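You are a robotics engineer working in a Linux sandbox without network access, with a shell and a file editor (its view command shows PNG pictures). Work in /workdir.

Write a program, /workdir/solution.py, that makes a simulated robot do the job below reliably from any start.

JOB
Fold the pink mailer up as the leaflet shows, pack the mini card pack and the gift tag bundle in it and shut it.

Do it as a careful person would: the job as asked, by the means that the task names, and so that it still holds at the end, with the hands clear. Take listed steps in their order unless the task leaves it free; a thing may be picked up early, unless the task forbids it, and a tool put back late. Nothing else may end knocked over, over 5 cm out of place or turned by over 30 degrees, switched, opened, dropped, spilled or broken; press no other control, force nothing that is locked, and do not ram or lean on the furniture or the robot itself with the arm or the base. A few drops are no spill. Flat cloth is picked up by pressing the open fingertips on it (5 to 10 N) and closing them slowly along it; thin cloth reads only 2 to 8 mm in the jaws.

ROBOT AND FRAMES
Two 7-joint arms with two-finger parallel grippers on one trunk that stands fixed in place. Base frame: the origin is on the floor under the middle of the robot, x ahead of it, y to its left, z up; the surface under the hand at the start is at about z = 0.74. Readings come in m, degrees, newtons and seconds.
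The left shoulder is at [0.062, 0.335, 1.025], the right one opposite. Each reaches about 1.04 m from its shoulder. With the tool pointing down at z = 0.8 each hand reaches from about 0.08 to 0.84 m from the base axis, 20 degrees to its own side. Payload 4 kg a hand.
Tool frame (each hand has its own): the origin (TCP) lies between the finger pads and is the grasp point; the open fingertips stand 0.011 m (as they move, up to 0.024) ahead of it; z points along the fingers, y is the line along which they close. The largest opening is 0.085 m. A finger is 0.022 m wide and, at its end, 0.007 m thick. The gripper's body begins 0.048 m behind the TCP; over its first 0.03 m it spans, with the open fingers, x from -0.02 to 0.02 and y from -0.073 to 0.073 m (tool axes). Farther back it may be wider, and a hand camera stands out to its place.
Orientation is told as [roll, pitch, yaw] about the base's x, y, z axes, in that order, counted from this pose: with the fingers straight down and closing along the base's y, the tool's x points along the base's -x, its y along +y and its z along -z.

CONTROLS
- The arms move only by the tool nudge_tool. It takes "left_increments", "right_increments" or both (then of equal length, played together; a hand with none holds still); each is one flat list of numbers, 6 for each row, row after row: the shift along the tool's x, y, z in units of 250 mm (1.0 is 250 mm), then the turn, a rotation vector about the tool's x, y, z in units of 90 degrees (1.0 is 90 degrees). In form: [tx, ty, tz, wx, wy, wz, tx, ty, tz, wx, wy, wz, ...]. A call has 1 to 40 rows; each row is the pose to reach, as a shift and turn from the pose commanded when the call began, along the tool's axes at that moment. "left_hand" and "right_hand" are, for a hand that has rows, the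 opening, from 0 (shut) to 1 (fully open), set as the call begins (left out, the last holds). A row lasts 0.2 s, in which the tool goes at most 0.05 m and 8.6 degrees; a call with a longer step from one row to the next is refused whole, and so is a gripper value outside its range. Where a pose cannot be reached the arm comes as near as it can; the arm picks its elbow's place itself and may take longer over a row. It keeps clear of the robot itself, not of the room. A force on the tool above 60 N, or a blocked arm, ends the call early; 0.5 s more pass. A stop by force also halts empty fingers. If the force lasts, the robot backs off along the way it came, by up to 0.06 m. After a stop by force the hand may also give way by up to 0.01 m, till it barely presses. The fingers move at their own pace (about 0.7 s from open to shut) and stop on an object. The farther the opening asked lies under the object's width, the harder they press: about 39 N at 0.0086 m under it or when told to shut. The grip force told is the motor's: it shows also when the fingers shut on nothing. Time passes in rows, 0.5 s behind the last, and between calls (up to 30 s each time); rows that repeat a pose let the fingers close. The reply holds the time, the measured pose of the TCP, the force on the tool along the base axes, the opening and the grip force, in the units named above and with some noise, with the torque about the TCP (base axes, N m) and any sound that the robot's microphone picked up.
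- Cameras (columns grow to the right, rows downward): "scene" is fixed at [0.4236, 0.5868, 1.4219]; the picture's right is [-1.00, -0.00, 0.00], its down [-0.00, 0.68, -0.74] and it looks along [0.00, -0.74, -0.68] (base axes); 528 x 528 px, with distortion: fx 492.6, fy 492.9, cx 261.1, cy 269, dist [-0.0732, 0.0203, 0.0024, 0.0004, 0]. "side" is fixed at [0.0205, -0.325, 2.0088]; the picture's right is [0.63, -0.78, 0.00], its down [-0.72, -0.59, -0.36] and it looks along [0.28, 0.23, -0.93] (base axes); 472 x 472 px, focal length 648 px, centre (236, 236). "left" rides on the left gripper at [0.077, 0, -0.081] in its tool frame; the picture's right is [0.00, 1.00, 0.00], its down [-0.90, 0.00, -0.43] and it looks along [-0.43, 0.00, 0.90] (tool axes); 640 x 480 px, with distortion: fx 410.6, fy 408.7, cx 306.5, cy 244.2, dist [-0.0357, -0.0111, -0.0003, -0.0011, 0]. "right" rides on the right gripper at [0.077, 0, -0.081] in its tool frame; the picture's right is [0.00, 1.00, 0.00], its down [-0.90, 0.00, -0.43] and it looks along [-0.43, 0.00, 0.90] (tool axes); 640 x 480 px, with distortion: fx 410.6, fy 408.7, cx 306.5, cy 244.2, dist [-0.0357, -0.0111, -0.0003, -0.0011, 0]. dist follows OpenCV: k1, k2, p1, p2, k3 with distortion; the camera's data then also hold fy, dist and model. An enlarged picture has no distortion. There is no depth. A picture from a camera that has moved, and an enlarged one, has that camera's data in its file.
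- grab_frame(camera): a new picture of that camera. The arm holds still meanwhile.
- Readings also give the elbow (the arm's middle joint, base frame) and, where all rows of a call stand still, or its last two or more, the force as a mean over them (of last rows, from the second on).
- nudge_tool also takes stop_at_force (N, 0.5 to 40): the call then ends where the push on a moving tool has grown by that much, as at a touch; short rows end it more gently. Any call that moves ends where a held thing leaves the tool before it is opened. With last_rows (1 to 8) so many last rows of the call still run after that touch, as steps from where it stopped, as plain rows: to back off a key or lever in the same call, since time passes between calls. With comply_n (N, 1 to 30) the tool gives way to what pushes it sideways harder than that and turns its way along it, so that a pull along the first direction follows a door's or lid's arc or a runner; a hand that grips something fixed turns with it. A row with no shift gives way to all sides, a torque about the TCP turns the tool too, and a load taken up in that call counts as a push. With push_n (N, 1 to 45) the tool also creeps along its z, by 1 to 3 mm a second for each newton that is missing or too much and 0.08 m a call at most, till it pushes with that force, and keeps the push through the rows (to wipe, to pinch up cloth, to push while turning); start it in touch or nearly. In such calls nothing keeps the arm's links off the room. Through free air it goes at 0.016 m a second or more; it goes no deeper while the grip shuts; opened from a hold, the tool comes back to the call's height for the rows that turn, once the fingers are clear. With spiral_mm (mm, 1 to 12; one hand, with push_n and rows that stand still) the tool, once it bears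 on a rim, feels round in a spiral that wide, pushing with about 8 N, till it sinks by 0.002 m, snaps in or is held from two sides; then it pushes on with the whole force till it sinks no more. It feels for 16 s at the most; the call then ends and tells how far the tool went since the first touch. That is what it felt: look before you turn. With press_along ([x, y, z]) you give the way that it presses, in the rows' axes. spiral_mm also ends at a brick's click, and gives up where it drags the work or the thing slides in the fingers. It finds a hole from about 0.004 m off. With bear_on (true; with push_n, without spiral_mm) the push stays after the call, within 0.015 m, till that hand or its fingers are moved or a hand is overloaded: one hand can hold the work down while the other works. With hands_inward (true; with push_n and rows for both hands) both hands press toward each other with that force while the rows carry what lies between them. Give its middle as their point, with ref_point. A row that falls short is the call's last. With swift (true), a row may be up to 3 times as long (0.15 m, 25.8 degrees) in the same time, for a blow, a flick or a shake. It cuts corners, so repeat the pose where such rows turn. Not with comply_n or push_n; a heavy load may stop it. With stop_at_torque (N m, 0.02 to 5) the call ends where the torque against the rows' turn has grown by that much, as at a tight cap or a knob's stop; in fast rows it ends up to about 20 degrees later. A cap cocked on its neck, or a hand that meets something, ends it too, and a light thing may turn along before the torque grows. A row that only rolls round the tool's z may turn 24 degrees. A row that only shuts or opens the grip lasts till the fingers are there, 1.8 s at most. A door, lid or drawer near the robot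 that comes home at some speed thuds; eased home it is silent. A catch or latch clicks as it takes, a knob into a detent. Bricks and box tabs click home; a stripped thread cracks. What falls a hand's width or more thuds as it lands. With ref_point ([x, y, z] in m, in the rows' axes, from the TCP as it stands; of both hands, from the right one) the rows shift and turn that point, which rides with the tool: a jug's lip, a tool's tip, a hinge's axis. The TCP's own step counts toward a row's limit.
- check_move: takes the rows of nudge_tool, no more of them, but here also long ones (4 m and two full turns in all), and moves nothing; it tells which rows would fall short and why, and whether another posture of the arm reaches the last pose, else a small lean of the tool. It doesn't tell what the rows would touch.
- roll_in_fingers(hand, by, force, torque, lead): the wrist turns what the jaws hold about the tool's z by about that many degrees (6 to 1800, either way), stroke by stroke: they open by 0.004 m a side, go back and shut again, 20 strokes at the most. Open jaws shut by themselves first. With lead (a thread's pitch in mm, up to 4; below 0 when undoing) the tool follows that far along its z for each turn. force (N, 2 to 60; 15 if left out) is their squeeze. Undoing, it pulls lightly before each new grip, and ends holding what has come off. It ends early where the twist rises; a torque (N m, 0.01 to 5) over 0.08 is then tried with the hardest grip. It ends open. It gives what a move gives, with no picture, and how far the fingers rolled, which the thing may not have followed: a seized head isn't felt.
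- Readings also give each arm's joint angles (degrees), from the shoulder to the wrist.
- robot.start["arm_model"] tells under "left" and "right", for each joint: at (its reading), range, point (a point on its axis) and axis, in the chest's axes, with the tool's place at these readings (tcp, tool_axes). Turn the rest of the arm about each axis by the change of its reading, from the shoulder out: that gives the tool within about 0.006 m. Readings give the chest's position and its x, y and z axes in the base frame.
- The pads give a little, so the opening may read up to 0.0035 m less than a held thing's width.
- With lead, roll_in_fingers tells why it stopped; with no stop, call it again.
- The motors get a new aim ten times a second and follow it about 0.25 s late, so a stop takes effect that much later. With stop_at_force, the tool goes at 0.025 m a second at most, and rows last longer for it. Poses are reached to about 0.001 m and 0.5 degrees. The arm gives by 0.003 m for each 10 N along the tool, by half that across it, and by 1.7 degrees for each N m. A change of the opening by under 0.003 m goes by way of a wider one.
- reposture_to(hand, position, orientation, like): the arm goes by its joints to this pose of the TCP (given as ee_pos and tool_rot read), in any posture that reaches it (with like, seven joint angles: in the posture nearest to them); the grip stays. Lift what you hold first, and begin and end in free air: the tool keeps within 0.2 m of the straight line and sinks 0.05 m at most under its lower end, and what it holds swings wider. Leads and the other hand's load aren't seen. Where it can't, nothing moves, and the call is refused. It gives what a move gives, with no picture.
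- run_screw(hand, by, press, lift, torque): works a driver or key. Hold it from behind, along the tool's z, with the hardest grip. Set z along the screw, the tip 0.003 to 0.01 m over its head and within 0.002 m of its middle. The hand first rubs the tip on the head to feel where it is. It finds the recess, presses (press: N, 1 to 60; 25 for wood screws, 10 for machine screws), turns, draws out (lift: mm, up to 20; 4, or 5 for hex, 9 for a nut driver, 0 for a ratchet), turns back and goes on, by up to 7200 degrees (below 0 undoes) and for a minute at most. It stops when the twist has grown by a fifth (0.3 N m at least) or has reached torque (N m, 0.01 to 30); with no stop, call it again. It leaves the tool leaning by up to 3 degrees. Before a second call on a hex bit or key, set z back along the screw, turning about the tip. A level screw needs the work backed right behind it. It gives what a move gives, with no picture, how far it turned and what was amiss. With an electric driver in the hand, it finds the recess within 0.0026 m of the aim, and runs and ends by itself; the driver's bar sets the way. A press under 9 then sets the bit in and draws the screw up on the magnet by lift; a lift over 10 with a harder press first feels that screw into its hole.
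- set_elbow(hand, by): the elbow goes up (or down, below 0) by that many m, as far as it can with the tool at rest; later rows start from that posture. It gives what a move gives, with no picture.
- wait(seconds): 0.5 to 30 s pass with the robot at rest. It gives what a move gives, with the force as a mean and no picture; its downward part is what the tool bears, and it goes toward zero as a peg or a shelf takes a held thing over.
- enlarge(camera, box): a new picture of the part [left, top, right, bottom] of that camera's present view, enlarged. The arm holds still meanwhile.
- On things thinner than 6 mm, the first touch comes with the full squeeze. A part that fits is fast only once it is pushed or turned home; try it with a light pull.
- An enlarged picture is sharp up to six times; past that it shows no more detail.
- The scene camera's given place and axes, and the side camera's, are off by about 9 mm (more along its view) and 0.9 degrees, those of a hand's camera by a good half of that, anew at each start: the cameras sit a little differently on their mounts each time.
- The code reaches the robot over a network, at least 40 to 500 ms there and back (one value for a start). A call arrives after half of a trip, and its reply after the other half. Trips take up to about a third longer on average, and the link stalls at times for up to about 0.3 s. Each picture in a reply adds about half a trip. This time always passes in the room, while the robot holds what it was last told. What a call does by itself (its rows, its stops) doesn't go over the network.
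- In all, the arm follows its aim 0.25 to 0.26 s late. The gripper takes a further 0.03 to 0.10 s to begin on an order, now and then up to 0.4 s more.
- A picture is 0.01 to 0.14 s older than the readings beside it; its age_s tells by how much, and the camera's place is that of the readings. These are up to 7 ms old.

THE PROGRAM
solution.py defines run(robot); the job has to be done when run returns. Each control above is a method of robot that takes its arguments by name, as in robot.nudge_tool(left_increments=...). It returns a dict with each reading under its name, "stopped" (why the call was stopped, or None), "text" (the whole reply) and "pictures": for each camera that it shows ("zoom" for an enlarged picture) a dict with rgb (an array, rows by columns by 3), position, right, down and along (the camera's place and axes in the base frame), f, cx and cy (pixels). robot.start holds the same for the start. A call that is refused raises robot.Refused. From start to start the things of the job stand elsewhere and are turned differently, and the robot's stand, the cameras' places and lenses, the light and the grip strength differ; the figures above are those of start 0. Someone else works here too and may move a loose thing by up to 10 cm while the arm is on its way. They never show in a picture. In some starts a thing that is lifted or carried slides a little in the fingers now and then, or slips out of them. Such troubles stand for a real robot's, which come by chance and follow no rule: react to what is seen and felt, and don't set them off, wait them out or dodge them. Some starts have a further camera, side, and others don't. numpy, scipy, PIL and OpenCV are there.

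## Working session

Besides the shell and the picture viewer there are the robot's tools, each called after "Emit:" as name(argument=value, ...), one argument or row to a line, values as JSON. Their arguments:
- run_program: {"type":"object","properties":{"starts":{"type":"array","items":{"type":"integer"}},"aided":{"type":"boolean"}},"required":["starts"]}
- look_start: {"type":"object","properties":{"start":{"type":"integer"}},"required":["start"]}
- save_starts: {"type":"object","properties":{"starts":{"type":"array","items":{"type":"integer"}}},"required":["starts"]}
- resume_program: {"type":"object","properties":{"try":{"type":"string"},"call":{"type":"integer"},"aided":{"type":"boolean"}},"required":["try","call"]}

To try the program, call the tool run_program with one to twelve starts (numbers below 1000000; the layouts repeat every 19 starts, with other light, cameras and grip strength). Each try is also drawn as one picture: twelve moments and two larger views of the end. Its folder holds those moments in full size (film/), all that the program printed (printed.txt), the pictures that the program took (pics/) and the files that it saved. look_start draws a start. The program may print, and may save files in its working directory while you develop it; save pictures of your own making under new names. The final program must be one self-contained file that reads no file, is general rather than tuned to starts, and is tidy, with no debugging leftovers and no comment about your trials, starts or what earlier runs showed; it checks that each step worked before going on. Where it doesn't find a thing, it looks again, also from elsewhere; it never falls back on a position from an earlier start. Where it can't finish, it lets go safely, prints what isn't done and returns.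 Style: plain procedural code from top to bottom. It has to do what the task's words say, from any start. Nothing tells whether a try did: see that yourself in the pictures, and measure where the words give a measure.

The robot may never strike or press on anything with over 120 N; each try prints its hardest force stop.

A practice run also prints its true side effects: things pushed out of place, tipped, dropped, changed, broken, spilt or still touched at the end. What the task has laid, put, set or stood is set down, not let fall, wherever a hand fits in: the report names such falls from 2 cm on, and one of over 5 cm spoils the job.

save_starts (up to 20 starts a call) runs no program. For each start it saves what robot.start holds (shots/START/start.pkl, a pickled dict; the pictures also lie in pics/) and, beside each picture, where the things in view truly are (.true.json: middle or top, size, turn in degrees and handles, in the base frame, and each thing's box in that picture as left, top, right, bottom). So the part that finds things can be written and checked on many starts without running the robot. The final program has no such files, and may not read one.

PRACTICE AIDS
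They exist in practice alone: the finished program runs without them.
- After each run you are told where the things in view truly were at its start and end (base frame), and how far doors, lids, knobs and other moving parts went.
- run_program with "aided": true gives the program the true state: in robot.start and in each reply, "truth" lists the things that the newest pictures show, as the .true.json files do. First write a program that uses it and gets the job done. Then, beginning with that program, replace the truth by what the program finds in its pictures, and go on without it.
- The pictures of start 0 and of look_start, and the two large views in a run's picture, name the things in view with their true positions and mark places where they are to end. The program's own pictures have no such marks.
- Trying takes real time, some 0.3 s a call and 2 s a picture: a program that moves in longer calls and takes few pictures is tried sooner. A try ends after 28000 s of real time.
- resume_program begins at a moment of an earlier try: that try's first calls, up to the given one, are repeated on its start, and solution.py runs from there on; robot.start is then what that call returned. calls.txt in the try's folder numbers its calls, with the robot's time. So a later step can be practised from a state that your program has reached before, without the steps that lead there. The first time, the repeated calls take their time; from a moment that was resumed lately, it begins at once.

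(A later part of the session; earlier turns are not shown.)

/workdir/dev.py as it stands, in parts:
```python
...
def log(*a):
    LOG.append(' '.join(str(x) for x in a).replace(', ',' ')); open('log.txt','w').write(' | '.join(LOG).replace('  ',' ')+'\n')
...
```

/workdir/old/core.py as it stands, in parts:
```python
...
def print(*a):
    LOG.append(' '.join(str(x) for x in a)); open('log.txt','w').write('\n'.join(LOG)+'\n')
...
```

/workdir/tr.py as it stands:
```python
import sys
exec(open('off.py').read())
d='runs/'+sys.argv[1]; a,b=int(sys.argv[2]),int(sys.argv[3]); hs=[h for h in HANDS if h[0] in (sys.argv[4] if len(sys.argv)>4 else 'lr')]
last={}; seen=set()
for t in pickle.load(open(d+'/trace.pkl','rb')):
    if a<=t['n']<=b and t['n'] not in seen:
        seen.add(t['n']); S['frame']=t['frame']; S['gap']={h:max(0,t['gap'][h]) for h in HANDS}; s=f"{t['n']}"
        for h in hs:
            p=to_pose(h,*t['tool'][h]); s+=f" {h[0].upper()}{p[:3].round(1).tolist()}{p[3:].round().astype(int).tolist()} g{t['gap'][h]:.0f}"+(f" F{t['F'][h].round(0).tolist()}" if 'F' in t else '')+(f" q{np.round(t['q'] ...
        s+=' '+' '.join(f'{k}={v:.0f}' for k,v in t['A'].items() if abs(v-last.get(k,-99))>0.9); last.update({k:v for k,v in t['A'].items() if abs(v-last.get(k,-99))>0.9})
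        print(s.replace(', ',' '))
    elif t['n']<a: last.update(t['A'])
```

Emit:
run_program(
  starts=[101,102,104,107,108,109,110,112],
  aided=true,
)

```text
start 101: the program ran to its end; ended at 544 s after 262 calls; force stops 0; side effects: none; picture: runs/054_start101/film.png
truly, at the start (base frame, m): pink mailer middle [0.567, 0.046, 0.741], turned 148.0 degrees; mini card pack middle [0.531, 0.316, 0.749], turned -36.0 degrees; pink mailer inside top [0.565, 0.042, 0.743], turned 148.0 degrees; gift tag bundle middle [0.65, -0.243, 0.749], turned -145.0 degrees; pink mailer tuck flap middle [0.437, -0.16, 0.741], turned to -0.0 degrees (shut 90.0, open 0.0); pink mailer left lid wing middle [0.561, -0.147, 0.741], turned to 0.0 degrees (shut 90.0, open 0.0); pink mailer lid middle [0.478, -0.094, 0.741], turned to -0.0 degrees (shut 90.0, open 0.0); pink mailer right inner wall middle [0.412, 0.144, 0.741], turned to 0.0 degrees (shut 90.0, open 0.0); pink mailer right wall top middle [0.44, 0.127, 0.741], turned to 0.0 degrees (shut 90.0, open 0.0); pink mailer right outer wall middle [0.467, 0.109, 0.741], turned to -0.0 degrees (shut 90.0, open 0.0); pink mailer right front ear middle [0.519, 0.173, 0.741], turned to -0.0 degrees (shut 90.0, open 0.0); pink mailer left back ear middle [0.615, -0.082, 0.741], turned to 0.0 degrees (shut 90.0, open 0.0); pink mailer back wall middle [0.522, -0.025, 0.741], turned to -0.0 degrees (shut 90.0, open 0.0); pink mailer right back ear middle [0.431, 0.035, 0.741], turned to 0.0 degrees (shut 90.0, open 0.0); pink mailer right lid wing middle [0.395, -0.042, 0.741], turned to 0.0 degrees (shut 90.0, open 0.0); pink mailer front wall middle [0.612, 0.116, 0.741], turned to 0.0 degrees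 (shut 90.0, open 0.0)
truly, at the end (base frame, m): pink mailer middle [0.464, 0.013, 0.741], turned -88.0 degrees; mini card pack middle [0.468, 0.049, 0.752], turned -177.0 degrees; pink mailer inside top [0.468, 0.013, 0.743], turned -88.0 degrees; gift tag bundle middle [0.632, -0.393, 0.749], turned -144.0 degrees; pink mailer left lid wing middle [0.523, 0.114, 0.853], turned to 1.3 degrees (shut 90.0, open 0.0); pink mailer right lid wing middle [0.531, -0.083, 0.853], turned to 1.2 degrees (shut 90.0, open 0.0); pink mailer tuck flap middle [0.533, 0.016, 0.931], turned to 0.2 degrees (shut 90.0, open 0.0); pink mailer left wall top middle [0.461, 0.098, 0.8], turned to 92.7 degrees (shut 90.0, open 0.0); pink mailer right wall top middle [0.468, -0.072, 0.8], turned to 92.8 degrees (shut 90.0, open 0.0); pink mailer left outer wall middle [0.461, 0.102, 0.771], turned to 89.5 degrees (shut 90.0, open 0.0); pink mailer left front ear middle [0.429, 0.097, 0.771], turned to 89.4 degrees (shut 90.0, open 0.0); pink mailer lid middle [0.527, 0.016, 0.853], turned to 0.5 degrees (shut 90.0, open 0.0); pink mailer left inner wall middle [0.461, 0.095, 0.771], turned to 86.6 degrees (shut 90.0, open 0.0); pink mailer left back ear middle [0.493, 0.1, 0.771], turned to 89.4 degrees (shut 90.0, open 0.0); pink mailer right front ear middle [0.436, -0.073, 0.771], turned to 89.4 degrees (shut 90.0, open 0.0); pink mailer right outer wall middle [0.468, -0.075, 0.771], turned to 89.5 degrees (shut 90.0, open 0.0)
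truly, parts that move: pink mailer tuck flap turns from 90 (shut) to 0 (open) degrees: -0 at the start, -0 to 0.3 on the way, 0.2 at the end; pink mailer left lid wing turns from 90 (shut) to 0 (open) degrees: 0 at the start, 0 to 1.9 on the way, 1.3 at the end; pink mailer lid turns from 90 (shut) to 0 (open) degrees: -0 at the start, -0 to 8.4 on the way, 0.5 at the end; pink mailer right inner wall turns from 90 (shut) to 0 (open) degrees: 0 at the start, 0 to 109.6 on the way, 86.5 at the end; pink mailer right wall top turns from 90 (shut) to 0 (open) degrees: 0 at the start, 0 to 96 on the way, 92.8 at the end; pink mailer right outer wall turns from 90 (shut) to 0 (open) degrees: -0 at the start, -0 to 90.4 on the way, 89.5 at the end; pink mailer right front ear turns from 90 (shut) to 0 (open) degrees: -0 at the start, -49 to 168.5 on the way, 89.4 at the end; pink mailer left back ear turns from 90 (shut) to 0 (open) degrees: 0 at the start, -38 to 170.7 on the way, 89.4 at the end

start 102: the program ran to its end; ended at 579 s after 295 calls; force stops 0; side effects: none; picture: runs/054_start102/film.png
truly, at the start (base frame, m): pink mailer middle [0.454, -0.117, 0.741], turned 3.0 degrees; mini card pack middle [0.352, 0.236, 0.749], turned -10.0 degrees; pink mailer inside top [0.453, -0.113, 0.743], turned 3.0 degrees; gift tag bundle middle [0.465, -0.33, 0.749], turned 97.0 degrees; pink mailer tuck flap middle [0.441, 0.127, 0.741], turned to -0.0 degrees (shut 90.0, open 0.0); pink mailer lid middle [0.445, 0.049, 0.741], turned to -0.0 degrees (shut 90.0, open 0.0); pink mailer right lid wing middle [0.543, 0.054, 0.741], turned to 0.0 degrees (shut 90.0, open 0.0); pink mailer left lid wing middle [0.346, 0.044, 0.741], turned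 to 0.0 degrees (shut 90.0, open 0.0); pink mailer back wall middle [0.449, -0.033, 0.741], turned to -0.0 degrees (shut 90.0, open 0.0); pink mailer front wall middle [0.458, -0.2, 0.741], turned to 0.0 degrees (shut 90.0, open 0.0); pink mailer left front ear middle [0.349, -0.204, 0.741], turned to -0.0 degrees (shut 90.0, open 0.0); pink mailer right back ear middle [0.558, -0.029, 0.741], turned to 0.0 degrees (shut 90.0, open 0.0); pink mailer left back ear middle [0.341, -0.04, 0.741], turned to 0.0 degrees (shut 90.0, open 0.0); pink mailer right front ear middle [0.566, -0.193, 0.741], turned to -0.0 degrees (shut 90.0, open 0.0); pink mailer left outer wall middle [0.336, -0.123, 0.741], turned to -0.0 degrees (shut 90.0, open 0.0); pink mailer right outer wall middle [0.571, -0.11, 0.741], turned to -0.0 degrees (shut 90.0, open 0.0)
truly, at the end (base frame, m): pink mailer middle [0.469, -0.003, 0.741], turned -89.0 degrees; mini card pack middle [0.473, 0.033, 0.752], turned -178.0 degrees; pink mailer inside top [0.473, -0.003, 0.743], turned -89.0 degrees; gift tag bundle middle [0.463, -0.393, 0.749], turned 99.0 degrees; pink mailer right lid wing middle [0.534, -0.1, 0.853], turned to 1.2 degrees (shut 90.0, open 0.0); pink mailer left lid wing middle [0.53, 0.097, 0.853], turned to 1.4 degrees (shut 90.0, open 0.0); pink mailer tuck flap middle [0.538, -0.002, 0.931], turned to 0.3 degrees (shut 90.0, open 0.0); pink mailer right wall top middle [0.471, -0.088, 0.8], turned to 92.7 degrees (shut 90.0, open 0.0); pink mailer left wall top middle [0.468, 0.082, 0.801], turned to 88.5 degrees (shut 90.0, open 0.0); pink mailer right front ear middle [0.44, -0.089, 0.771], turned to 89.4 degrees (shut 90.0, open 0.0); pink mailer right outer wall middle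 [0.471, -0.092, 0.771], turned to 89.5 degrees (shut 90.0, open 0.0); pink mailer left outer wall middle [0.467, 0.086, 0.771], turned to 89.5 degrees (shut 90.0, open 0.0); pink mailer left front ear middle [0.436, 0.081, 0.771], turned to 89.4 degrees (shut 90.0, open 0.0); pink mailer right inner wall middle [0.471, -0.084, 0.771], turned to 86.6 degrees (shut 90.0, open 0.0); pink mailer left inner wall middle [0.468, 0.078, 0.772], turned to 90.8 degrees (shut 90.0, open 0.0); pink mailer lid middle [0.533, -0.002, 0.853], turned to 0.6 degrees (shut 90.0, open 0.0)
truly, parts that move: pink mailer tuck flap turns from 90 (shut) to 0 (open) degrees: -0 at the start, -0 to 0.4 on the way, 0.3 at the end; pink mailer lid turns from 90 (shut) to 0 (open) degrees: -0 at the start, -0 to 7.9 on the way, 0.6 at the end; pink mailer right lid wing turns from 90 (shut) to 0 (open) degrees: 0 at the start, 0 to 14.6 on the way, 1.2 at the end; pink mailer left lid wing turns from 90 (shut) to 0 (open) degrees: 0 at the start, 0 to 2.2 on the way, 1.4 at the end; pink mailer back wall turns from 90 (shut) to 0 (open) degrees: -0 at the start, -0.2 to 150.3 on the way, 85 at the end; pink mailer front wall turns from 90 (shut) to 0 (open) degrees: 0 at the start, 0 to 153.3 on the way, 87 at the end; pink mailer left front ear turns from 90 (shut) to 0 (open) degrees: -0 at the start, -53.4 to 172 on the way, 89.4 at the end; pink mailer right back ear turns from 90 (shut) to 0 (open) degrees: 0 at the start, -35.8 to 172 on the way, 89.4 at the end

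start 104: the program ran to its end; ended at 541 s after 255 calls; force stops 0; side effects: none; picture: runs/054_start104/film.png
truly, at the start (base frame, m): pink mailer middle [0.461, 0.029, 0.741], turned 13.0 degrees; mini card pack middle [0.355, 0.383, 0.749], turned 106.0 degrees; pink mailer inside top [0.46, 0.033, 0.743], turned 13.0 degrees; gift tag bundle middle [0.387, -0.393, 0.749], turned 55.0 degrees; pink mailer front wall middle [0.479, -0.052, 0.741], turned to 0.0 degrees (shut 90.0, open 0.0); pink mailer tuck flap middle [0.408, 0.267, 0.741], turned to -0.0 degrees (shut 90.0, open 0.0); pink mailer right lid wing middle [0.521, 0.213, 0.741], turned to 0.0 degrees (shut 90.0, open 0.0); pink mailer left front ear middle [0.372, -0.074, 0.741], turned to -0.0 degrees (shut 90.0, open 0.0); pink mailer lid middle [0.425, 0.191, 0.741], turned to -0.0 degrees (shut 90.0, open 0.0); pink mailer right front ear middle [0.584, -0.027, 0.741], turned to -0.0 degrees (shut 90.0, open 0.0); pink mailer right back ear middle [0.549, 0.133, 0.741], turned to 0.0 degrees (shut 90.0, open 0.0); pink mailer back wall middle [0.442, 0.111, 0.741], turned to -0.0 degrees (shut 90.0, open 0.0); pink mailer left lid wing middle [0.328, 0.17, 0.741], turned to 0.0 degrees (shut 90.0, open 0.0); pink mailer left outer wall middle [0.345, 0.004, 0.741], turned to -0.0 degrees (shut 90.0, open 0.0); pink mailer left wall top middle [0.313, -0.003, 0.741], turned to 0.0 degrees (shut 90.0, open 0.0); pink mailer left back ear middle [0.337, 0.086, 0.741], turned to 0.0 degrees (shut 90.0, open 0.0)
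truly, at the end (base frame, m): pink mailer middle [0.473, -0.001, 0.741], turned -88.0 degrees; mini card pack middle [0.475, 0.033, 0.752], turned 2.0 degrees; pink mailer inside top [0.477, -0.001, 0.743], turned -88.0 degrees; gift tag bundle middle [0.387, -0.393, 0.749], turned 55.0 degrees; pink mailer left lid wing middle [0.531, 0.1, 0.853], turned to 1.2 degrees (shut 90.0, open 0.0); pink mailer right lid wing middle [0.538, -0.097, 0.853], turned to 1.1 degrees (shut 90.0, open 0.0); pink mailer tuck flap middle [0.54, 0.002, 0.931], turned to 0.3 degrees (shut 90.0, open 0.0); pink mailer right wall top middle [0.476, -0.086, 0.801], turned to 88.9 degrees (shut 90.0, open 0.0); pink mailer left wall top middle [0.47, 0.084, 0.801], turned to 89.9 degrees (shut 90.0, open 0.0); pink mailer right front ear middle [0.444, -0.087, 0.771], turned to 89.4 degrees (shut 90.0, open 0.0); pink mailer left front ear middle [0.438, 0.083, 0.771], turned to 89.4 degrees (shut 90.0, open 0.0); pink mailer left outer wall middle [0.47, 0.088, 0.771], turned to 89.5 degrees (shut 90.0, open 0.0); pink mailer right outer wall middle [0.476, -0.089, 0.771], turned to 89.5 degrees (shut 90.0, open 0.0); pink mailer right inner wall middle [0.476, -0.082, 0.772], turned to 90.4 degrees (shut 90.0, open 0.0); pink mailer left inner wall middle [0.47, 0.081, 0.772], turned to 89.4 degrees (shut 90.0, open 0.0); pink mailer lid middle [0.535, 0.001, 0.853], turned to 0.6 degrees (shut 90.0, open 0.0)
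truly, parts that move: pink mailer front wall turns from 90 (shut) to 0 (open) degrees: 0 at the start, 0 to 151.8 on the way, 86.7 at the end; pink mailer tuck flap turns from 90 (shut) to 0 (open) degrees: -0 at the start, -0 to 0.3 on the way, 0.3 at the end; pink mailer right lid wing turns from 90 (shut) to 0 (open) degrees: 0 at the start, 0 to 14.8 on the way, 1.1 at the end; pink mailer left front ear turns from 90 (shut) to 0 (open) degrees: -0 at the start, -48 to 172 on the way, 89.4 at the end; pink mailer lid turns from 90 (shut) to 0 (open) degrees: -0 at the start, -0 to 8 on the way, 0.6 at the end; pink mailer right front ear turns from 90 (shut) to 0 (open) degrees: -0 at the start, -48 to 172 on the way, 89.4 at the end; pink mailer right back ear turns from 90 (shut) to 0 (open) degrees: 0 at the start, -40.4 to 172 on the way, 89.4 at the end; pink mailer back wall turns from 90 (shut) to 0 (open) degrees: -0 at the start, -0.1 to 151.5 on the way, 85.5 at the end

start 107: the program ran to its end; ended at 489 s after 252 calls; force stops 0; side effects: none; picture: runs/054_start107/film.png
truly, at the start (base frame, m): pink mailer middle [0.477, 0.078, 0.741], turned -144.0 degrees; mini card pack middle [0.353, 0.305, 0.749], turned 1.0 degrees; pink mailer inside top [0.48, 0.075, 0.743], turned -144.0 degrees; gift tag bundle middle [0.347, -0.356, 0.749], turned -63.0 degrees; pink mailer right lid wing middle [0.497, -0.114, 0.741], turned to 0.0 degrees (shut 90.0, open 0.0); pink mailer tuck flap middle [0.622, -0.118, 0.741], turned to -0.0 degrees (shut 90.0, open 0.0); pink mailer lid middle [0.576, -0.055, 0.741], turned to -0.0 degrees (shut 90.0, open 0.0); pink mailer right back ear middle [0.439, -0.053, 0.741],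 turned to 0.0 degrees (shut 90.0, open 0.0); pink mailer back wall middle [0.527, 0.011, 0.741], turned to -0.0 degrees (shut 90.0, open 0.0); pink mailer left lid wing middle [0.655, 0.003, 0.741], turned to 0.0 degrees (shut 90.0, open 0.0); pink mailer right outer wall middle [0.382, 0.008, 0.741], turned to -0.0 degrees (shut 90.0, open 0.0); pink mailer right wall top middle [0.356, -0.012, 0.741], turned to 0.0 degrees (shut 90.0, open 0.0); pink mailer right inner wall middle [0.33, -0.031, 0.741], turned to 0.0 degrees (shut 90.0, open 0.0); pink mailer left front ear middle [0.516, 0.209, 0.741], turned to -0.0 degrees (shut 90.0, open 0.0); pink mailer left back ear middle [0.614, 0.077, 0.741], turned to 0.0 degrees (shut 90.0, open 0.0); pink mailer front wall middle [0.428, 0.145, 0.741], turned to 0.0 degrees (shut 90.0, open 0.0)
truly, at the end (base frame, m): pink mailer middle [0.46, -0.001, 0.741], turned -89.0 degrees; mini card pack middle [0.464, 0.034, 0.752], turned -179.0 degrees; pink mailer inside top [0.464, -0.001, 0.743], turned -89.0 degrees; gift tag bundle middle [0.347, -0.356, 0.749], turned -63.0 degrees; pink mailer left lid wing middle [0.519, 0.099, 0.853], turned to 1.2 degrees (shut 90.0, open 0.0); pink mailer right lid wing middle [0.524, -0.098, 0.853], turned to 1.2 degrees (shut 90.0, open 0.0); pink mailer tuck flap middle [0.527, 0.0, 0.931], turned to 0.3 degrees (shut 90.0, open 0.0); pink mailer right wall top middle [0.462, -0.086, 0.8], turned to 92.8 degrees (shut 90.0, open 0.0); pink mailer left wall top middle [0.458, 0.084, 0.801], turned to 90.1 degrees (shut 90.0, open 0.0); pink mailer right front ear middle [0.43, -0.087, 0.771], turned to 89.4 degrees (shut 90.0, open 0.0); pink mailer right outer wall middle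 [0.462, -0.09, 0.771], turned to 89.5 degrees (shut 90.0, open 0.0); pink mailer left outer wall middle [0.458, 0.087, 0.771], turned to 89.5 degrees (shut 90.0, open 0.0); pink mailer left front ear middle [0.426, 0.083, 0.771], turned to 89.4 degrees (shut 90.0, open 0.0); pink mailer right inner wall middle [0.462, -0.083, 0.771], turned to 86.5 degrees (shut 90.0, open 0.0); pink mailer left inner wall middle [0.458, 0.08, 0.772], turned to 89.2 degrees (shut 90.0, open 0.0); pink mailer lid middle [0.522, 0.0, 0.853], turned to 0.7 degrees (shut 90.0, open 0.0)
truly, parts that move: pink mailer right lid wing turns from 90 (shut) to 0 (open) degrees: 0 at the start, 0 to 14.8 on the way, 1.2 at the end; pink mailer tuck flap turns from 90 (shut) to 0 (open) degrees: -0 at the start, -0 to 0.4 on the way, 0.3 at the end; pink mailer lid turns from 90 (shut) to 0 (open) degrees: -0 at the start, -0 to 7.8 on the way, 0.7 at the end; pink mailer right back ear turns from 90 (shut) to 0 (open) degrees: 0 at the start, -34.7 to 172 on the way, 89.4 at the end; pink mailer back wall turns from 90 (shut) to 0 (open) degrees: -0 at the start, -0.1 to 150 on the way, 85.6 at the end; pink mailer left lid wing turns from 90 (shut) to 0 (open) degrees: 0 at the start, 0 to 2.8 on the way, 1.2 at the end; pink mailer right outer wall turns from 90 (shut) to 0 (open) degrees: -0 at the start, -0 to 90.4 on the way, 89.5 at the end; pink mailer right wall top turns from 90 (shut) to 0 (open) degrees: 0 at the start, -0.1 to 97.1 on the way, 92.8 at the end

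start 108: the program ran to its end; ended at 436 s after 259 calls; force stops 0; side effects: none; picture: runs/054_start108/film.png
truly, at the start (base frame, m): pink mailer middle [0.479, 0.088, 0.741], turned 159.0 degrees; mini card pack middle [0.445, 0.397, 0.749], turned 89.0 degrees; pink mailer inside top [0.478, 0.084, 0.743], turned 159.0 degrees; gift tag bundle middle [0.32, -0.332, 0.749], turned 44.0 degrees; pink mailer right front ear middle [0.406, 0.203, 0.741], turned to -0.0 degrees (shut 90.0, open 0.0); pink mailer tuck flap middle [0.394, -0.14, 0.741], turned to -0.0 degrees (shut 90.0, open 0.0); pink mailer lid middle [0.421, -0.067, 0.741], turned to -0.0 degrees (shut 90.0, open 0.0); pink mailer left lid wing middle [0.514, -0.102, 0.741], turned to 0.0 degrees (shut 90.0, open 0.0); pink mailer front wall middle [0.508, 0.166, 0.741], turned to 0.0 degrees (shut 90.0, open 0.0); pink mailer back wall middle [0.45, 0.009, 0.741], turned to -0.0 degrees (shut 90.0, open 0.0); pink mailer left back ear middle [0.552, -0.027, 0.741], turned to 0.0 degrees (shut 90.0, open 0.0); pink mailer right lid wing middle [0.329, -0.033, 0.741], turned to 0.0 degrees (shut 90.0, open 0.0); pink mailer right outer wall middle [0.369, 0.129, 0.741], turned to -0.0 degrees (shut 90.0, open 0.0); pink mailer right wall top middle [0.338, 0.141, 0.741], turned to 0.0 degrees (shut 90.0, open 0.0); pink mailer right inner wall middle [0.308, 0.152, 0.741], turned to 0.0 degrees (shut 90.0, open 0.0); pink mailer right back ear middle [0.349, 0.049, 0.741], turned to 0.0 degrees (shut 90.0, open 0.0)
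truly, at the end (base frame, m): pink mailer middle [0.469, -0.001, 0.741], turned -89.0 degrees; mini card pack middle [0.471, 0.034, 0.752], turned 1.0 degrees; pink mailer inside top [0.473, -0.001, 0.743], turned -89.0 degrees; gift tag bundle middle [0.313, -0.391, 0.749], turned 44.0 degrees; pink mailer left lid wing middle [0.528, 0.098, 0.853], turned to 1.2 degrees (shut 90.0, open 0.0); pink mailer right lid wing middle [0.532, -0.099, 0.853], turned to 1.2 degrees (shut 90.0, open 0.0); pink mailer tuck flap middle [0.536, 0.0, 0.931], turned to 0.2 degrees (shut 90.0, open 0.0); pink mailer right wall top middle [0.47, -0.087, 0.8], turned to 92.7 degrees (shut 90.0, open 0.0); pink mailer left wall top middle [0.467, 0.084, 0.801], turned to 88.9 degrees (shut 90.0, open 0.0); pink mailer right front ear middle [0.439, -0.087, 0.771], turned to 89.4 degrees (shut 90.0, open 0.0); pink mailer right outer wall middle [0.47, -0.09, 0.771], turned to 89.5 degrees (shut 90.0, open 0.0); pink mailer left outer wall middle [0.467, 0.087, 0.771], turned to 89.5 degrees (shut 90.0, open 0.0); pink mailer left front ear middle [0.435, 0.083, 0.771], turned to 89.4 degrees (shut 90.0, open 0.0); pink mailer right inner wall middle [0.47, -0.083, 0.771], turned to 86.6 degrees (shut 90.0, open 0.0); pink mailer left inner wall middle [0.467, 0.08, 0.772], turned to 90.4 degrees (shut 90.0, open 0.0); pink mailer lid middle [0.531, 0.0, 0.853], turned to 0.5 degrees (shut 90.0, open 0.0)
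truly, parts that move: pink mailer right front ear turns from 90 (shut) to 0 (open) degrees: -0 at the start, -54.3 to 172 on the way, 89.4 at the end; pink mailer tuck flap turns from 90 (shut) to 0 (open) degrees: -0 at the start, -0 to 0.2 on the way, 0.2 at the end; pink mailer lid turns from 90 (shut) to 0 (open) degrees: -0 at the start, -0 to 7.7 on the way, 0.5 at the end; pink mailer left lid wing turns from 90 (shut) to 0 (open) degrees: 0 at the start, 0 to 1.3 on the way, 1.2 at the end; pink mailer front wall turns from 90 (shut) to 0 (open) degrees: 0 at the start, 0 to 153.6 on the way, 87 at the end; pink mailer back wall turns from 90 (shut) to 0 (open) degrees: -0 at the start, -0.1 to 150.2 on the way, 85.7 at the end; pink mailer left back ear turns from 90 (shut) to 0 (open) degrees: 0 at the start, -35.4 to 172 on the way, 89.4 at the end; pink mailer right lid wing turns from 90 (shut) to 0 (open) degrees: 0 at the start, -0.1 to 14.5 on the way, 1.2 at the end

start 109: the program ran to its end; ended at 536 s after 269 calls; force stops 0; side effects: none; picture: runs/054_start109/film.png
truly, at the start (base frame, m): pink mailer middle [0.376, 0.062, 0.741], turned -47.0 degrees; mini card pack middle [0.318, 0.267, 0.749], turned -64.0 degrees; pink mailer inside top [0.379, 0.064, 0.743], turned -47.0 degrees; gift tag bundle middle [0.291, -0.229, 0.749], turned -22.0 degrees; pink mailer right front ear middle [0.391, -0.074, 0.741], turned to -0.0 degrees (shut 90.0, open 0.0); pink mailer right inner wall middle [0.502, -0.071, 0.741], turned to 0.0 degrees (shut 90.0, open 0.0); pink mailer right wall top middle [0.48, -0.048, 0.741], turned to 0.0 degrees (shut 90.0, open 0.0); pink mailer right outer wall middle [0.457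, -0.024, 0.741], turned to -0.0 degrees (shut 90.0, open 0.0); pink mailer lid middle [0.496, 0.176, 0.741], turned to -0.0 degrees (shut 90.0, open 0.0); pink mailer tuck flap middle [0.553, 0.229, 0.741], turned to -0.0 degrees (shut 90.0, open 0.0); pink mailer left lid wing middle [0.429, 0.247, 0.741], turned to 0.0 degrees (shut 90.0, open 0.0); pink mailer back wall middle [0.437, 0.119, 0.741], turned to -0.0 degrees (shut 90.0, open 0.0); pink mailer left back ear middle [0.361, 0.197, 0.741], turned to 0.0 degrees (shut 90.0, open 0.0); pink mailer right back ear middle [0.51, 0.039, 0.741], turned to 0.0 degrees (shut 90.0, open 0.0); pink mailer right lid wing middle [0.564, 0.104, 0.741], turned to 0.0 degrees (shut 90.0, open 0.0); pink mailer front wall middle [0.316, 0.004, 0.741], turned to 0.0 degrees (shut 90.0, open 0.0)
truly, at the end (base frame, m): pink mailer middle [0.466, -0.001, 0.741], turned -88.0 degrees; mini card pack middle [0.468, 0.035, 0.752], turned -179.0 degrees; pink mailer inside top [0.47, -0.001, 0.743], turned -88.0 degrees; gift tag bundle middle [0.28, -0.382, 0.749], turned -22.0 degrees; pink mailer left lid wing middle [0.525, 0.099, 0.853], turned to 1.1 degrees (shut 90.0, open 0.0); pink mailer right lid wing middle [0.53, -0.098, 0.853], turned to 1.2 degrees (shut 90.0, open 0.0); pink mailer tuck flap middle [0.533, 0.001, 0.931], turned to 0.2 degrees (shut 90.0, open 0.0); pink mailer right wall top middle [0.468, -0.086, 0.801], turned to 89.6 degrees (shut 90.0, open 0.0); pink mailer left wall top middle [0.464, 0.084, 0.8], turned to 92.7 degrees (shut 90.0, open 0.0); pink mailer right front ear middle [0.436, -0.087, 0.771], turned to 89.4 degrees (shut 90.0, open 0.0); pink mailer right outer wall middle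 [0.468, -0.09, 0.771], turned to 89.5 degrees (shut 90.0, open 0.0); pink mailer left outer wall middle [0.464, 0.087, 0.771], turned to 89.5 degrees (shut 90.0, open 0.0); pink mailer left front ear middle [0.432, 0.083, 0.771], turned to 89.4 degrees (shut 90.0, open 0.0); pink mailer right inner wall middle [0.468, -0.083, 0.772], turned to 89.7 degrees (shut 90.0, open 0.0); pink mailer left inner wall middle [0.464, 0.08, 0.771], turned to 86.6 degrees (shut 90.0, open 0.0); pink mailer lid middle [0.528, 0.0, 0.853], turned to 0.3 degrees (shut 90.0, open 0.0)
truly, parts that move: pink mailer right front ear turns from 90 (shut) to 0 (open) degrees: -0 at the start, -53.6 to 172 on the way, 89.4 at the end; pink mailer right inner wall turns from 90 (shut) to 0 (open) degrees: 0 at the start, 0 to 109.3 on the way, 89.7 at the end; pink mailer right wall top turns from 90 (shut) to 0 (open) degrees: 0 at the start, -0.1 to 97.3 on the way, 89.6 at the end; pink mailer right outer wall turns from 90 (shut) to 0 (open) degrees: -0 at the start, -0 to 90.3 on the way, 89.5 at the end; pink mailer lid turns from 90 (shut) to 0 (open) degrees: -0 at the start, -0 to 8.4 on the way, 0.3 at the end; pink mailer tuck flap turns from 90 (shut) to 0 (open) degrees: -0 at the start, -0 to 0.2 on the way, 0.2 at the end; pink mailer left lid wing turns from 90 (shut) to 0 (open) degrees: 0 at the start, -0.1 to 1.2 on the way, 1.1 at the end; pink mailer back wall turns from 90 (shut) to 0 (open) degrees: -0 at the start, -0.2 to 150.1 on the way, 85.8 at the end

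start 110: the program ran to its end; ended at 444 s after 257 calls; force stops 0; side effects: none; picture: runs/054_start110/film.png
truly, at the start (base frame, m): pink mailer middle [0.472, 0.024, 0.741], turned -123.0 degrees; mini card pack middle [0.534, 0.474, 0.749], turned -36.0 degrees; pink mailer inside top [0.475, 0.022, 0.743], turned -123.0 degrees; gift tag bundle middle [0.512, -0.295, 0.749], turned -110.0 degrees; pink mailer right lid wing middle [0.558, -0.148, 0.741], turned to 0.0 degrees (shut 90.0, open 0.0); pink mailer right back ear middle [0.482, -0.112, 0.741], turned to 0.0 degrees (shut 90.0, open 0.0); pink mailer left front ear middle [0.461, 0.16, 0.741], turned to -0.0 degrees (shut 90.0, open 0.0); pink mailer left inner wall middle [0.57, 0.178, 0.741], turned to 0.0 degrees (shut 90.0, open 0.0); pink mailer right wall top middle [0.39, -0.103, 0.741], turned to 0.0 degrees (shut 90.0, open 0.0); pink mailer right inner wall middle [0.373, -0.13, 0.741], turned to 0.0 degrees (shut 90.0, open 0.0); pink mailer right outer wall middle [0.408, -0.075, 0.741], turned to -0.0 degrees (shut 90.0, open 0.0); pink mailer left wall top middle [0.553, 0.151, 0.741], turned to 0.0 degrees (shut 90.0, open 0.0); pink mailer lid middle [0.611, -0.065, 0.741], turned to -0.0 degrees (shut 90.0, open 0.0); pink mailer back wall middle [0.542, -0.021, 0.741], turned to -0.0 degrees (shut 90.0, open 0.0); pink mailer left outer wall middle [0.535, 0.123, 0.741], turned to -0.0 degrees (shut 90.0, open 0.0); pink mailer tuck flap middle [0.677, -0.107, 0.741], turned to -0.0 degrees (shut 90.0, open 0.0)
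truly, at the end (base frame, m): pink mailer middle [0.471, -0.001, 0.741], turned -89.0 degrees; mini card pack middle [0.475, 0.034, 0.752], turned -179.0 degrees; pink mailer inside top [0.475, -0.001, 0.743], turned -89.0 degrees; gift tag bundle middle [0.503, -0.397, 0.749], turned -109.0 degrees; pink mailer left lid wing middle [0.533, 0.099, 0.853], turned to 1.2 degrees (shut 90.0, open 0.0); pink mailer right lid wing middle [0.535, -0.098, 0.853], turned to 1.2 degrees (shut 90.0, open 0.0); pink mailer tuck flap middle [0.541, 0.0, 0.93], turned to -0.0 degrees (shut 90.0, open 0.0); pink mailer right wall top middle [0.472, -0.086, 0.801], turned to 90.5 degrees (shut 90.0, open 0.0); pink mailer left wall top middle [0.47, 0.085, 0.8], turned to 91.3 degrees (shut 90.0, open 0.0); pink mailer right front ear middle [0.44, -0.086, 0.771], turned to 89.4 degrees (shut 90.0, open 0.0); pink mailer left front ear middle [0.438, 0.084, 0.771], turned to 89.4 degrees (shut 90.0, open 0.0); pink mailer right outer wall middle [0.472, -0.089, 0.771], turned to 89.5 degrees (shut 90.0, open 0.0); pink mailer left outer wall middle [0.47, 0.088, 0.771], turned to 89.5 degrees (shut 90.0, open 0.0); pink mailer right inner wall middle [0.472, -0.082, 0.771], turned to 88.9 degrees (shut 90.0, open 0.0); pink mailer left inner wall middle [0.47, 0.081, 0.771], turned to 88.0 degrees (shut 90.0, open 0.0); pink mailer left back ear middle [0.503, 0.085, 0.772], turned to 89.4 degrees (shut 90.0, open 0.0)
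truly, parts that move: pink mailer right lid wing turns from 90 (shut) to 0 (open) degrees: 0 at the start, 0 to 14.6 on the way, 1.2 at the end; pink mailer right back ear turns from 90 (shut) to 0 (open) degrees: 0 at the start, -34.1 to 172 on the way, 89.4 at the end; pink mailer left front ear turns from 90 (shut) to 0 (open) degrees: -0 at the start, -53.6 to 170.7 on the way, 89.4 at the end; pink mailer left inner wall turns from 90 (shut) to 0 (open) degrees: 0 at the start, 0 to 109 on the way, 88 at the end; pink mailer right wall top turns from 90 (shut) to 0 (open) degrees: 0 at the start, -0.2 to 93.7 on the way, 90.5 at the end; pink mailer right inner wall turns from 90 (shut) to 0 (open) degrees: 0 at the start, 0 to 109.9 on the way, 88.9 at the end; pink mailer right outer wall turns from 90 (shut) to 0 (open) degrees: -0 at the start, -0 to 90.4 on the way, 89.5 at the end; pink mailer left wall top turns from 90 (shut) to 0 (open) degrees: 0 at the start, -0.8 to 94.4 on the way, 91.3 at the end

start 112: the program ran to its end; ended at 494 s after 269 calls; force stops 0; side effects: none; picture: runs/054_start112/film.png
truly, at the start (base frame, m): pink mailer middle [0.441, 0.1, 0.741], turned -145.0 degrees; mini card pack middle [0.451, 0.424, 0.749], turned -107.0 degrees; pink mailer inside top [0.443, 0.096, 0.743], turned -145.0 degrees; gift tag bundle middle [0.373, -0.347, 0.749], turned -68.0 degrees; pink mailer right lid wing middle [0.455, -0.093, 0.741], turned to 0.0 degrees (shut 90.0, open 0.0); pink mailer right back ear middle [0.399, -0.03, 0.741], turned to 0.0 degrees (shut 90.0, open 0.0); pink mailer left front ear middle [0.483, 0.229, 0.741], turned to -0.0 degrees (shut 90.0, open 0.0); pink mailer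 lid middle [0.535, -0.036, 0.741], turned to -0.0 degrees (shut 90.0, open 0.0); pink mailer left inner wall middle [0.591, 0.204, 0.741], turned to 0.0 degrees (shut 90.0, open 0.0); pink mailer tuck flap middle [0.58, -0.1, 0.741], turned to -0.0 degrees (shut 90.0, open 0.0); pink mailer back wall middle [0.489, 0.031, 0.741], turned to -0.0 degrees (shut 90.0, open 0.0); pink mailer left wall top middle [0.565, 0.186, 0.741], turned to 0.0 degrees (shut 90.0, open 0.0); pink mailer left outer wall middle [0.538, 0.167, 0.741], turned to -0.0 degrees (shut 90.0, open 0.0); pink mailer right outer wall middle [0.344, 0.032, 0.741], turned to -0.0 degrees (shut 90.0, open 0.0); pink mailer right wall top middle [0.317, 0.013, 0.741], turned to 0.0 degrees (shut 90.0, open 0.0); pink mailer right inner wall middle [0.29, -0.005, 0.741], turned to 0.0 degrees (shut 90.0, open 0.0)
truly, at the end (base frame, m): pink mailer middle [0.473, 0.001, 0.741], turned -88.0 degrees; mini card pack middle [0.477, 0.035, 0.752], turned -177.0 degrees; pink mailer inside top [0.477, 0.001, 0.743], turned -88.0 degrees; gift tag bundle middle [0.373, -0.347, 0.749], turned -68.0 degrees; pink mailer left lid wing middle [0.533, 0.101, 0.853], turned to 1.3 degrees (shut 90.0, open 0.0); pink mailer right lid wing middle [0.54, -0.096, 0.853], turned to 1.2 degrees (shut 90.0, open 0.0); pink mailer tuck flap middle [0.544, 0.003, 0.93], turned to 0.3 degrees (shut 90.0, open 0.0); pink mailer left wall top middle [0.47, 0.086, 0.801], turned to 90.3 degrees (shut 90.0, open 0.0); pink mailer right wall top middle [0.476, -0.084, 0.8], turned to 90.7 degrees (shut 90.0, open 0.0); pink mailer right front ear middle [0.444, -0.085, 0.771], turned to 89.4 degrees (shut 90.0, open 0.0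); pink mailer left front ear middle [0.438, 0.085, 0.771], turned to 89.4 degrees (shut 90.0, open 0.0); pink mailer left outer wall middle [0.47, 0.089, 0.771], turned to 89.5 degrees (shut 90.0, open 0.0); pink mailer right outer wall middle [0.476, -0.088, 0.771], turned to 89.5 degrees (shut 90.0, open 0.0); pink mailer left inner wall middle [0.47, 0.082, 0.771], turned to 89.0 degrees (shut 90.0, open 0.0); pink mailer right inner wall middle [0.476, -0.081, 0.771], turned to 88.6 degrees (shut 90.0, open 0.0); pink mailer left back ear middle [0.503, 0.087, 0.772], turned to 89.4 degrees (shut 90.0, open 0.0)
truly, parts that move: pink mailer right lid wing turns from 90 (shut) to 0 (open) degrees: 0 at the start, 0 to 14.9 on the way, 1.2 at the end; pink mailer right back ear turns from 90 (shut) to 0 (open) degrees: 0 at the start, -34 to 172 on the way, 89.4 at the end; pink mailer left front ear turns from 90 (shut) to 0 (open) degrees: -0 at the start, -52.9 to 171 on the way, 89.4 at the end; pink mailer lid turns from 90 (shut) to 0 (open) degrees: -0 at the start, -0.1 to 8.1 on the way, 0.4 at the end; pink mailer left inner wall turns from 90 (shut) to 0 (open) degrees: 0 at the start, 0 to 109.3 on the way, 89 at the end; pink mailer tuck flap turns from 90 (shut) to 0 (open) degrees: -0 at the start, -0 to 0.4 on the way, 0.3 at the end; pink mailer back wall turns from 90 (shut) to 0 (open) degrees: -0 at the start, -0.2 to 149.8 on the way, 84.6 at the end; pink mailer left wall top turns from 90 (shut) to 0 (open) degrees: 0 at the start, -0.9 to 94.7 on the way, 90.3 at the end
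```

```bash
cd /workdir; cat runs/054_start101/log.txt; for d in runs/054_start1{02,04,07,08,09,10,12}; do echo $d; grep -o '![^|]*' $d/log.txt | cut -c1-150; tail -c 260 $d/log.txt; done
```

```text
survey@8 box[563 42 146] err[-4.0 -4.2 -1.4] foot 801 [[533 318 -36] [639 -241 -146]] | pick@14 w54.6 [314 541 20 144] | pick@24 w48.3 [228 662 21 145] | dr dr dr dr square_up@59 box[469 2 -93] err[-2.6 0.3 -1.5] | calibrate@86 box[472 2 -91] | >@89 box[472 2 -91] m1 | square_up@89 box[472 2 -91] | stfrwa >@103 m1 F=9 | rabawa >@120 box[463 14 -89] m1 F=12 B=45 | ovbawa >@135 m3 B=89 Lbe=-18 Rbe=-17 | rafrwa >@146 m4 F=90 Lfe=-26 Rfe=-25 | foea.r >@153 m2 F=81 B=72 Rbe=90 Rfe=87 | grfrwa.r >@160 m3 F=87 | foea.l stbawa >@170 m4 B=88 Lbe=88 Rbe=88/90 Lfe=89 | rasi.l >@181 m4 Li=23 |  ! 190 ['heard: click click'] | rosi.l lasi.l >@200 m4 B=86 Li=88 Lo=90 | grfrwa.l >@205 m3 Rbe=90 | rasi.r >@216 m3 Ri=24 |  ! 225 ['heard: click click'] | rosi.r lasi.r >@235 m4 Ri=88 Ro=90 | pick@242 w54.3 [383 535 20 144] | >@244 m4 | in_fingers@247 -9.683304022727384 [[-34 3 103 90 12] [413 151 18 -56 0]] | FAILED the mailer was lost from sight | 258  STATE Lbe=89 Lo=90 Lt=93 Lw=1 Rfe=89 Rbe=89 Ro=90 Rt=93 Ri=86 Rw=1 | box [0.0 -1.0 1.0] yaw -88.0 tilt 0 | 262  STATE Lfe=89 Lbe=89 Lo=90 Lt=93 Li=87 Lw=1 Rfe=89 Ro=90 Rt=93 Rw=1 | box [-13.0 464.0 1.0] yaw -88.0 tilt 0
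runs/054_start102
! 204 ['heard: click click'] 
! 239 ['heard: click click'] 
! 260 ['stopped in row 24 (left hand): the held thing left the tool; the commanded pose is now the measured one'] 
AILED the mailer was lost from sight | 291  STATE Lbe=89 Lo=90 Lt=88 Lw=1 Rfe=89 Rbe=89 Ro=90 Rt=93 Ri=87 Rw=1 | box [1.0 0.0 1.0] yaw -89.0 tilt 0 | 295  STATE Lfe=89 Lo=90 Lt=88 Li=91 Lw=1 Rfe=89 Ro=90 Rt=93 Ri=87 Rw=1 | box [3.0 469.0 1.0] yaw -89.0 tilt 0
runs/054_start104
! 183 ['heard: click click'] 
! 218 ['heard: click click'] 
AILED the mailer was lost from sight | 251  STATE Lbe=89 Lo=90 Lt=90 Lw=1 Rfe=89 Rbe=89 Ro=90 Rt=89 Ri=90 Rw=1 | box [1.0 1.0 1.0] yaw -88.0 tilt 0 | 255  STATE Lfe=89 Lo=90 Lt=90 Li=89 Lw=1 Rfe=89 Ro=90 Rt=89 Ri=90 Rw=1 | box [1.0 473.0 1.0] yaw -88.0 tilt 0
runs/054_start107
! 180 ['heard: click click'] 
! 215 ['heard: click click'] 
AILED the mailer was lost from sight | 248  STATE Lbe=89 Lo=90 Lt=90 Lw=1 Rfe=89 Rbe=89 Ro=90 Rt=93 Ri=86 Rw=1 | box [0.0 0.0 1.0] yaw -89.0 tilt 0 | 252  STATE Lfe=89 Lo=90 Lt=90 Li=89 Lw=1 Rfe=89 Ro=90 Rt=93 Ri=86 Rw=1 | box [1.0 460.0 1.0] yaw -89.0 tilt 0
runs/054_start108
! 187 ['heard: click click'] 
! 222 ['heard: click click'] 
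AILED the mailer was lost from sight | 255  STATE Lbe=89 Lo=90 Lt=89 Lw=1 Rfe=89 Rbe=89 Ro=90 Rt=93 Ri=87 Rw=1 | box [1.0 1.0 1.0] yaw -89.0 tilt 0 | 259  STATE Lfe=89 Lo=90 Lt=89 Li=90 Lw=1 Rfe=89 Ro=90 Rt=93 Ri=87 Rw=1 | box [1.0 469.0 1.0] yaw -89.0 tilt 0
runs/054_start109
! 197 ['heard: click click'] 
! 232 ['heard: click click'] 
AILED the mailer was lost from sight | 265  STATE Lbe=89 Lo=90 Lt=93 Lw=1 Rfe=89 Rbe=89 Ro=90 Rt=90 Ri=90 Rw=1 | box [1.0 0.0 1.0] yaw -88.0 tilt 0 | 269  STATE Lfe=89 Lo=90 Lt=93 Li=87 Lw=1 Rfe=89 Ro=90 Rt=90 Ri=90 Rw=1 | box [1.0 466.0 1.0] yaw -88.0 tilt 0
runs/054_start110
! 185 ['heard: click click'] 
! 220 ['heard: click click'] 
e mailer was lost from sight | 253  STATE Lbe=89 Lo=90 Lt=91 Lw=1 Rfe=89 Rbe=89 Ro=90 Rt=90 Ri=89 Rw=1 | box [1.0 -0.0 1.0] yaw -89.0 tilt 0 | 257  STATE Lfe=89 Lbe=89 Lo=90 Lt=91 Li=88 Lw=1 Rfe=89 Ro=90 Rt=90 Ri=89 Rw=1 | box [1.0 471.0 1.0] yaw -89.0 tilt 0
runs/054_start112
! 169 ['heard: click click'] 
! 213 ['heard: click click'] 
! 234 ['stopped in row 10 (left hand): the held thing left the tool; the commanded pose is now the measured one'] 
mailer was lost from sight | 265  STATE Lbe=89 Lo=90 Lt=90 Lw=1 Rfe=89 Rbe=89 Ro=90 Rt=91 Ri=89 Rw=1 | box [-0.0 -0.0 1.0] yaw -88.0 tilt 0 | 269  STATE Lfe=89 Lbe=89 Lo=90 Lt=90 Li=89 Lw=1 Rfe=89 Ro=90 Rt=91 Ri=89 Rw=1 | box [-1.0 473.0 1.0] yaw -88.0 tilt 0
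```

```bash
cd /workdir && for d in runs/054_start1{02,04,07,08,09,10,12}; do echo $d; python3 - $d <<'E'
import sys,re
t=open(sys.argv[1]+'/log.txt').read(); print({k:t.count(k) for k in 'stfrwa rabawa ovbawa rafrwa foea rasi'.split()}, re.findall(r' F=(\d+)',t)[:2], re.findall(r'[LR]i=(\d\d)',t))
E
done; for r in 102 112; do grep -o 'pick@2[0-9][0-9].*FAILED' runs/054_start$r/log.txt; done; python3 tr.py 054_start102 256 270 l | cut -c1-100;  python3 tr.py 054_start112 230 242 l | cut -c1-100
```

```text
runs/054_start102
{'stfrwa': 1, 'rabawa': 1, 'ovbawa': 1, 'rafrwa': 1, 'foea': 2, 'rasi': 2} ['11', '14'] ['23', '88', '27', '88', '87', '91', '87']
runs/054_start104
{'stfrwa': 1, 'rabawa': 1, 'ovbawa': 1, 'rafrwa': 1, 'foea': 2, 'rasi': 2} ['11', '14'] ['23', '88', '26', '88', '90', '89', '90']
runs/054_start107
{'stfrwa': 1, 'rabawa': 1, 'ovbawa': 1, 'rafrwa': 1, 'foea': 2, 'rasi': 2} ['11', '13'] ['24', '88', '26', '88', '86', '89', '86']
runs/054_start108
{'stfrwa': 1, 'rabawa': 1, 'ovbawa': 1, 'rafrwa': 1, 'foea': 2, 'rasi': 2} ['12', '15'] ['23', '88', '25', '88', '87', '90', '87']
runs/054_start109
{'stfrwa': 1, 'rabawa': 1, 'ovbawa': 1, 'rafrwa': 1, 'foea': 2, 'rasi': 2} ['12', '15'] ['24', '88', '26', '88', '90', '87', '90']
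runs/054_start110
{'stfrwa': 1, 'rabawa': 1, 'ovbawa': 1, 'rafrwa': 1, 'foea': 2, 'rasi': 2} ['10', '13'] ['22', '88', '25', '88', '89', '88', '89']
runs/054_start112
{'stfrwa': 1, 'rabawa': 1, 'ovbawa': 1, 'rafrwa': 1, 'foea': 2, 'rasi': 2} ['11', '14'] ['24', '88', '27', '88', '89', '89', '89']
pick@256 w54.3 [384 349 21 170] | >@258 box[469 -1 -89] err[-0.5 1.5 0.0] m4 |  ! 260 ['stopped in row 24 (left hand): the held thing left the tool; the commanded pose is now the measured one'] | >@264 m4 | seek@269 [[443 230 -148] [462 -385 98]] | pick@275 w54.4 [225 434 20 32] | >@277 m4 | in_fingers@280 -9.677509838860445 [[-35 4 102 90 12] [391 -14 18 8 0]] | FAILED
pick@230 w54.4 [415 447 21 73] | >@232 m3 |  ! 234 ['stopped in row 10 (left hand): the held thing left the tool; the commanded pose is now the measured one'] | >@238 m4 | seek@243 [[457 341 -132] [376 -347 -68]] | pick@249 w54.0 [335 450 21 48] | >@251 m3 | in_fingers@254 -10.76940439801102 [[-33 4 104 90 12] [344 -112 18 20 0]] | FAILED
256 L[383.6 349.2 22.3][170 0 0] g54 F[0.0 -0.0 -1.0] 
257 L[387.7 -109.9 22.1][168 0 0] g54 F[-1.0 1.0 -1.0] 
258 L[387.7 -109.9 22.1][168 0 0] g54 F[-1.0 1.0 -1.0] 
259 L[387.3 -111.5 22.1][168 0 0] g54 F[0.0 -0.0 -1.0] 
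260 L[190.0 -6.9 39.9][0 0 0] g47 F[1.0 1.0 0.0] 
261 L[190.4 -7.5 39.3][0 0 0] g64 F[0.0 0.0 0.0] 
262 L[189.7 -8.5 118.8][0 0 0] g64 F[0.0 -0.0 1.0] 
263 L[174.0 34.1 183.5][12 22 14] g85 F[0.0 -0.0 0.0] 
264 L[174.0 34.1 183.5][12 22 14] g85 F[0.0 -0.0 0.0] 
265 L[39.2 -25.1 150.5][0 0 0] g85 F[0.0 1.0 -0.0] 
266 L[39.2 -25.1 150.5][0 0 0] g85 F[0.0 1.0 -0.0] 
267 L[260.6 -1.3 240.5][20 0 0] g85 F[0.0 1.0 -0.0] 
268 L[226.7 440.7 260.1][30 0 12] g85 F[-0.0 0.0 -0.0] 
269 L[226.7 440.7 260.1][30 0 12] g85 F[-0.0 0.0 -0.0] 
270 L[231.1 440.8 123.6][32 0 0] g85 F[0.0 0.0 1.0] 
230 L[414.9 446.9 22.3][73 0 0] g54 F[-0.0 0.0 -1.0] 
231 L[414.5 -11.8 22.0][71 0 0] g54 F[-0.0 0.0 -0.0] 
232 L[414.5 -11.8 22.0][71 0 0] g54 F[-0.0 0.0 -0.0] 
233 L[414.5 -11.4 22.0][71 0 0] g54 F[-0.0 1.0 0.0] 
234 L[218.7 -8.8 20.5][9 0 0] g47 F[-1.0 -1.0 -1.0] 
235 L[221.1 -8.9 20.4][9 0 0] g64 F[-0.0 0.0 -1.0] 
236 L[220.4 -6.2 101.9][9 0 0] g64 F[-0.0 1.0 -1.0] 
237 L[175.5 36.1 185.1][12 22 14] g85 F[0.0 1.0 -0.0] 
238 L[175.5 36.1 185.1][12 22 14] g85 F[0.0 1.0 -0.0] 
239 L[37.8 -24.4 150.5][0 0 0] g85 F[1.0 -0.0 -0.0] 
240 L[37.8 -24.4 150.5][0 0 0] g85 F[1.0 -0.0 -0.0] 
241 L[261.7 -1.9 241.1][20 0 0] g85 F[-0.0 1.0 1.0] 
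242 L[424.9 451.5 258.7][30 0 12] g85 F[-0.0 0.0 0.0] 
```

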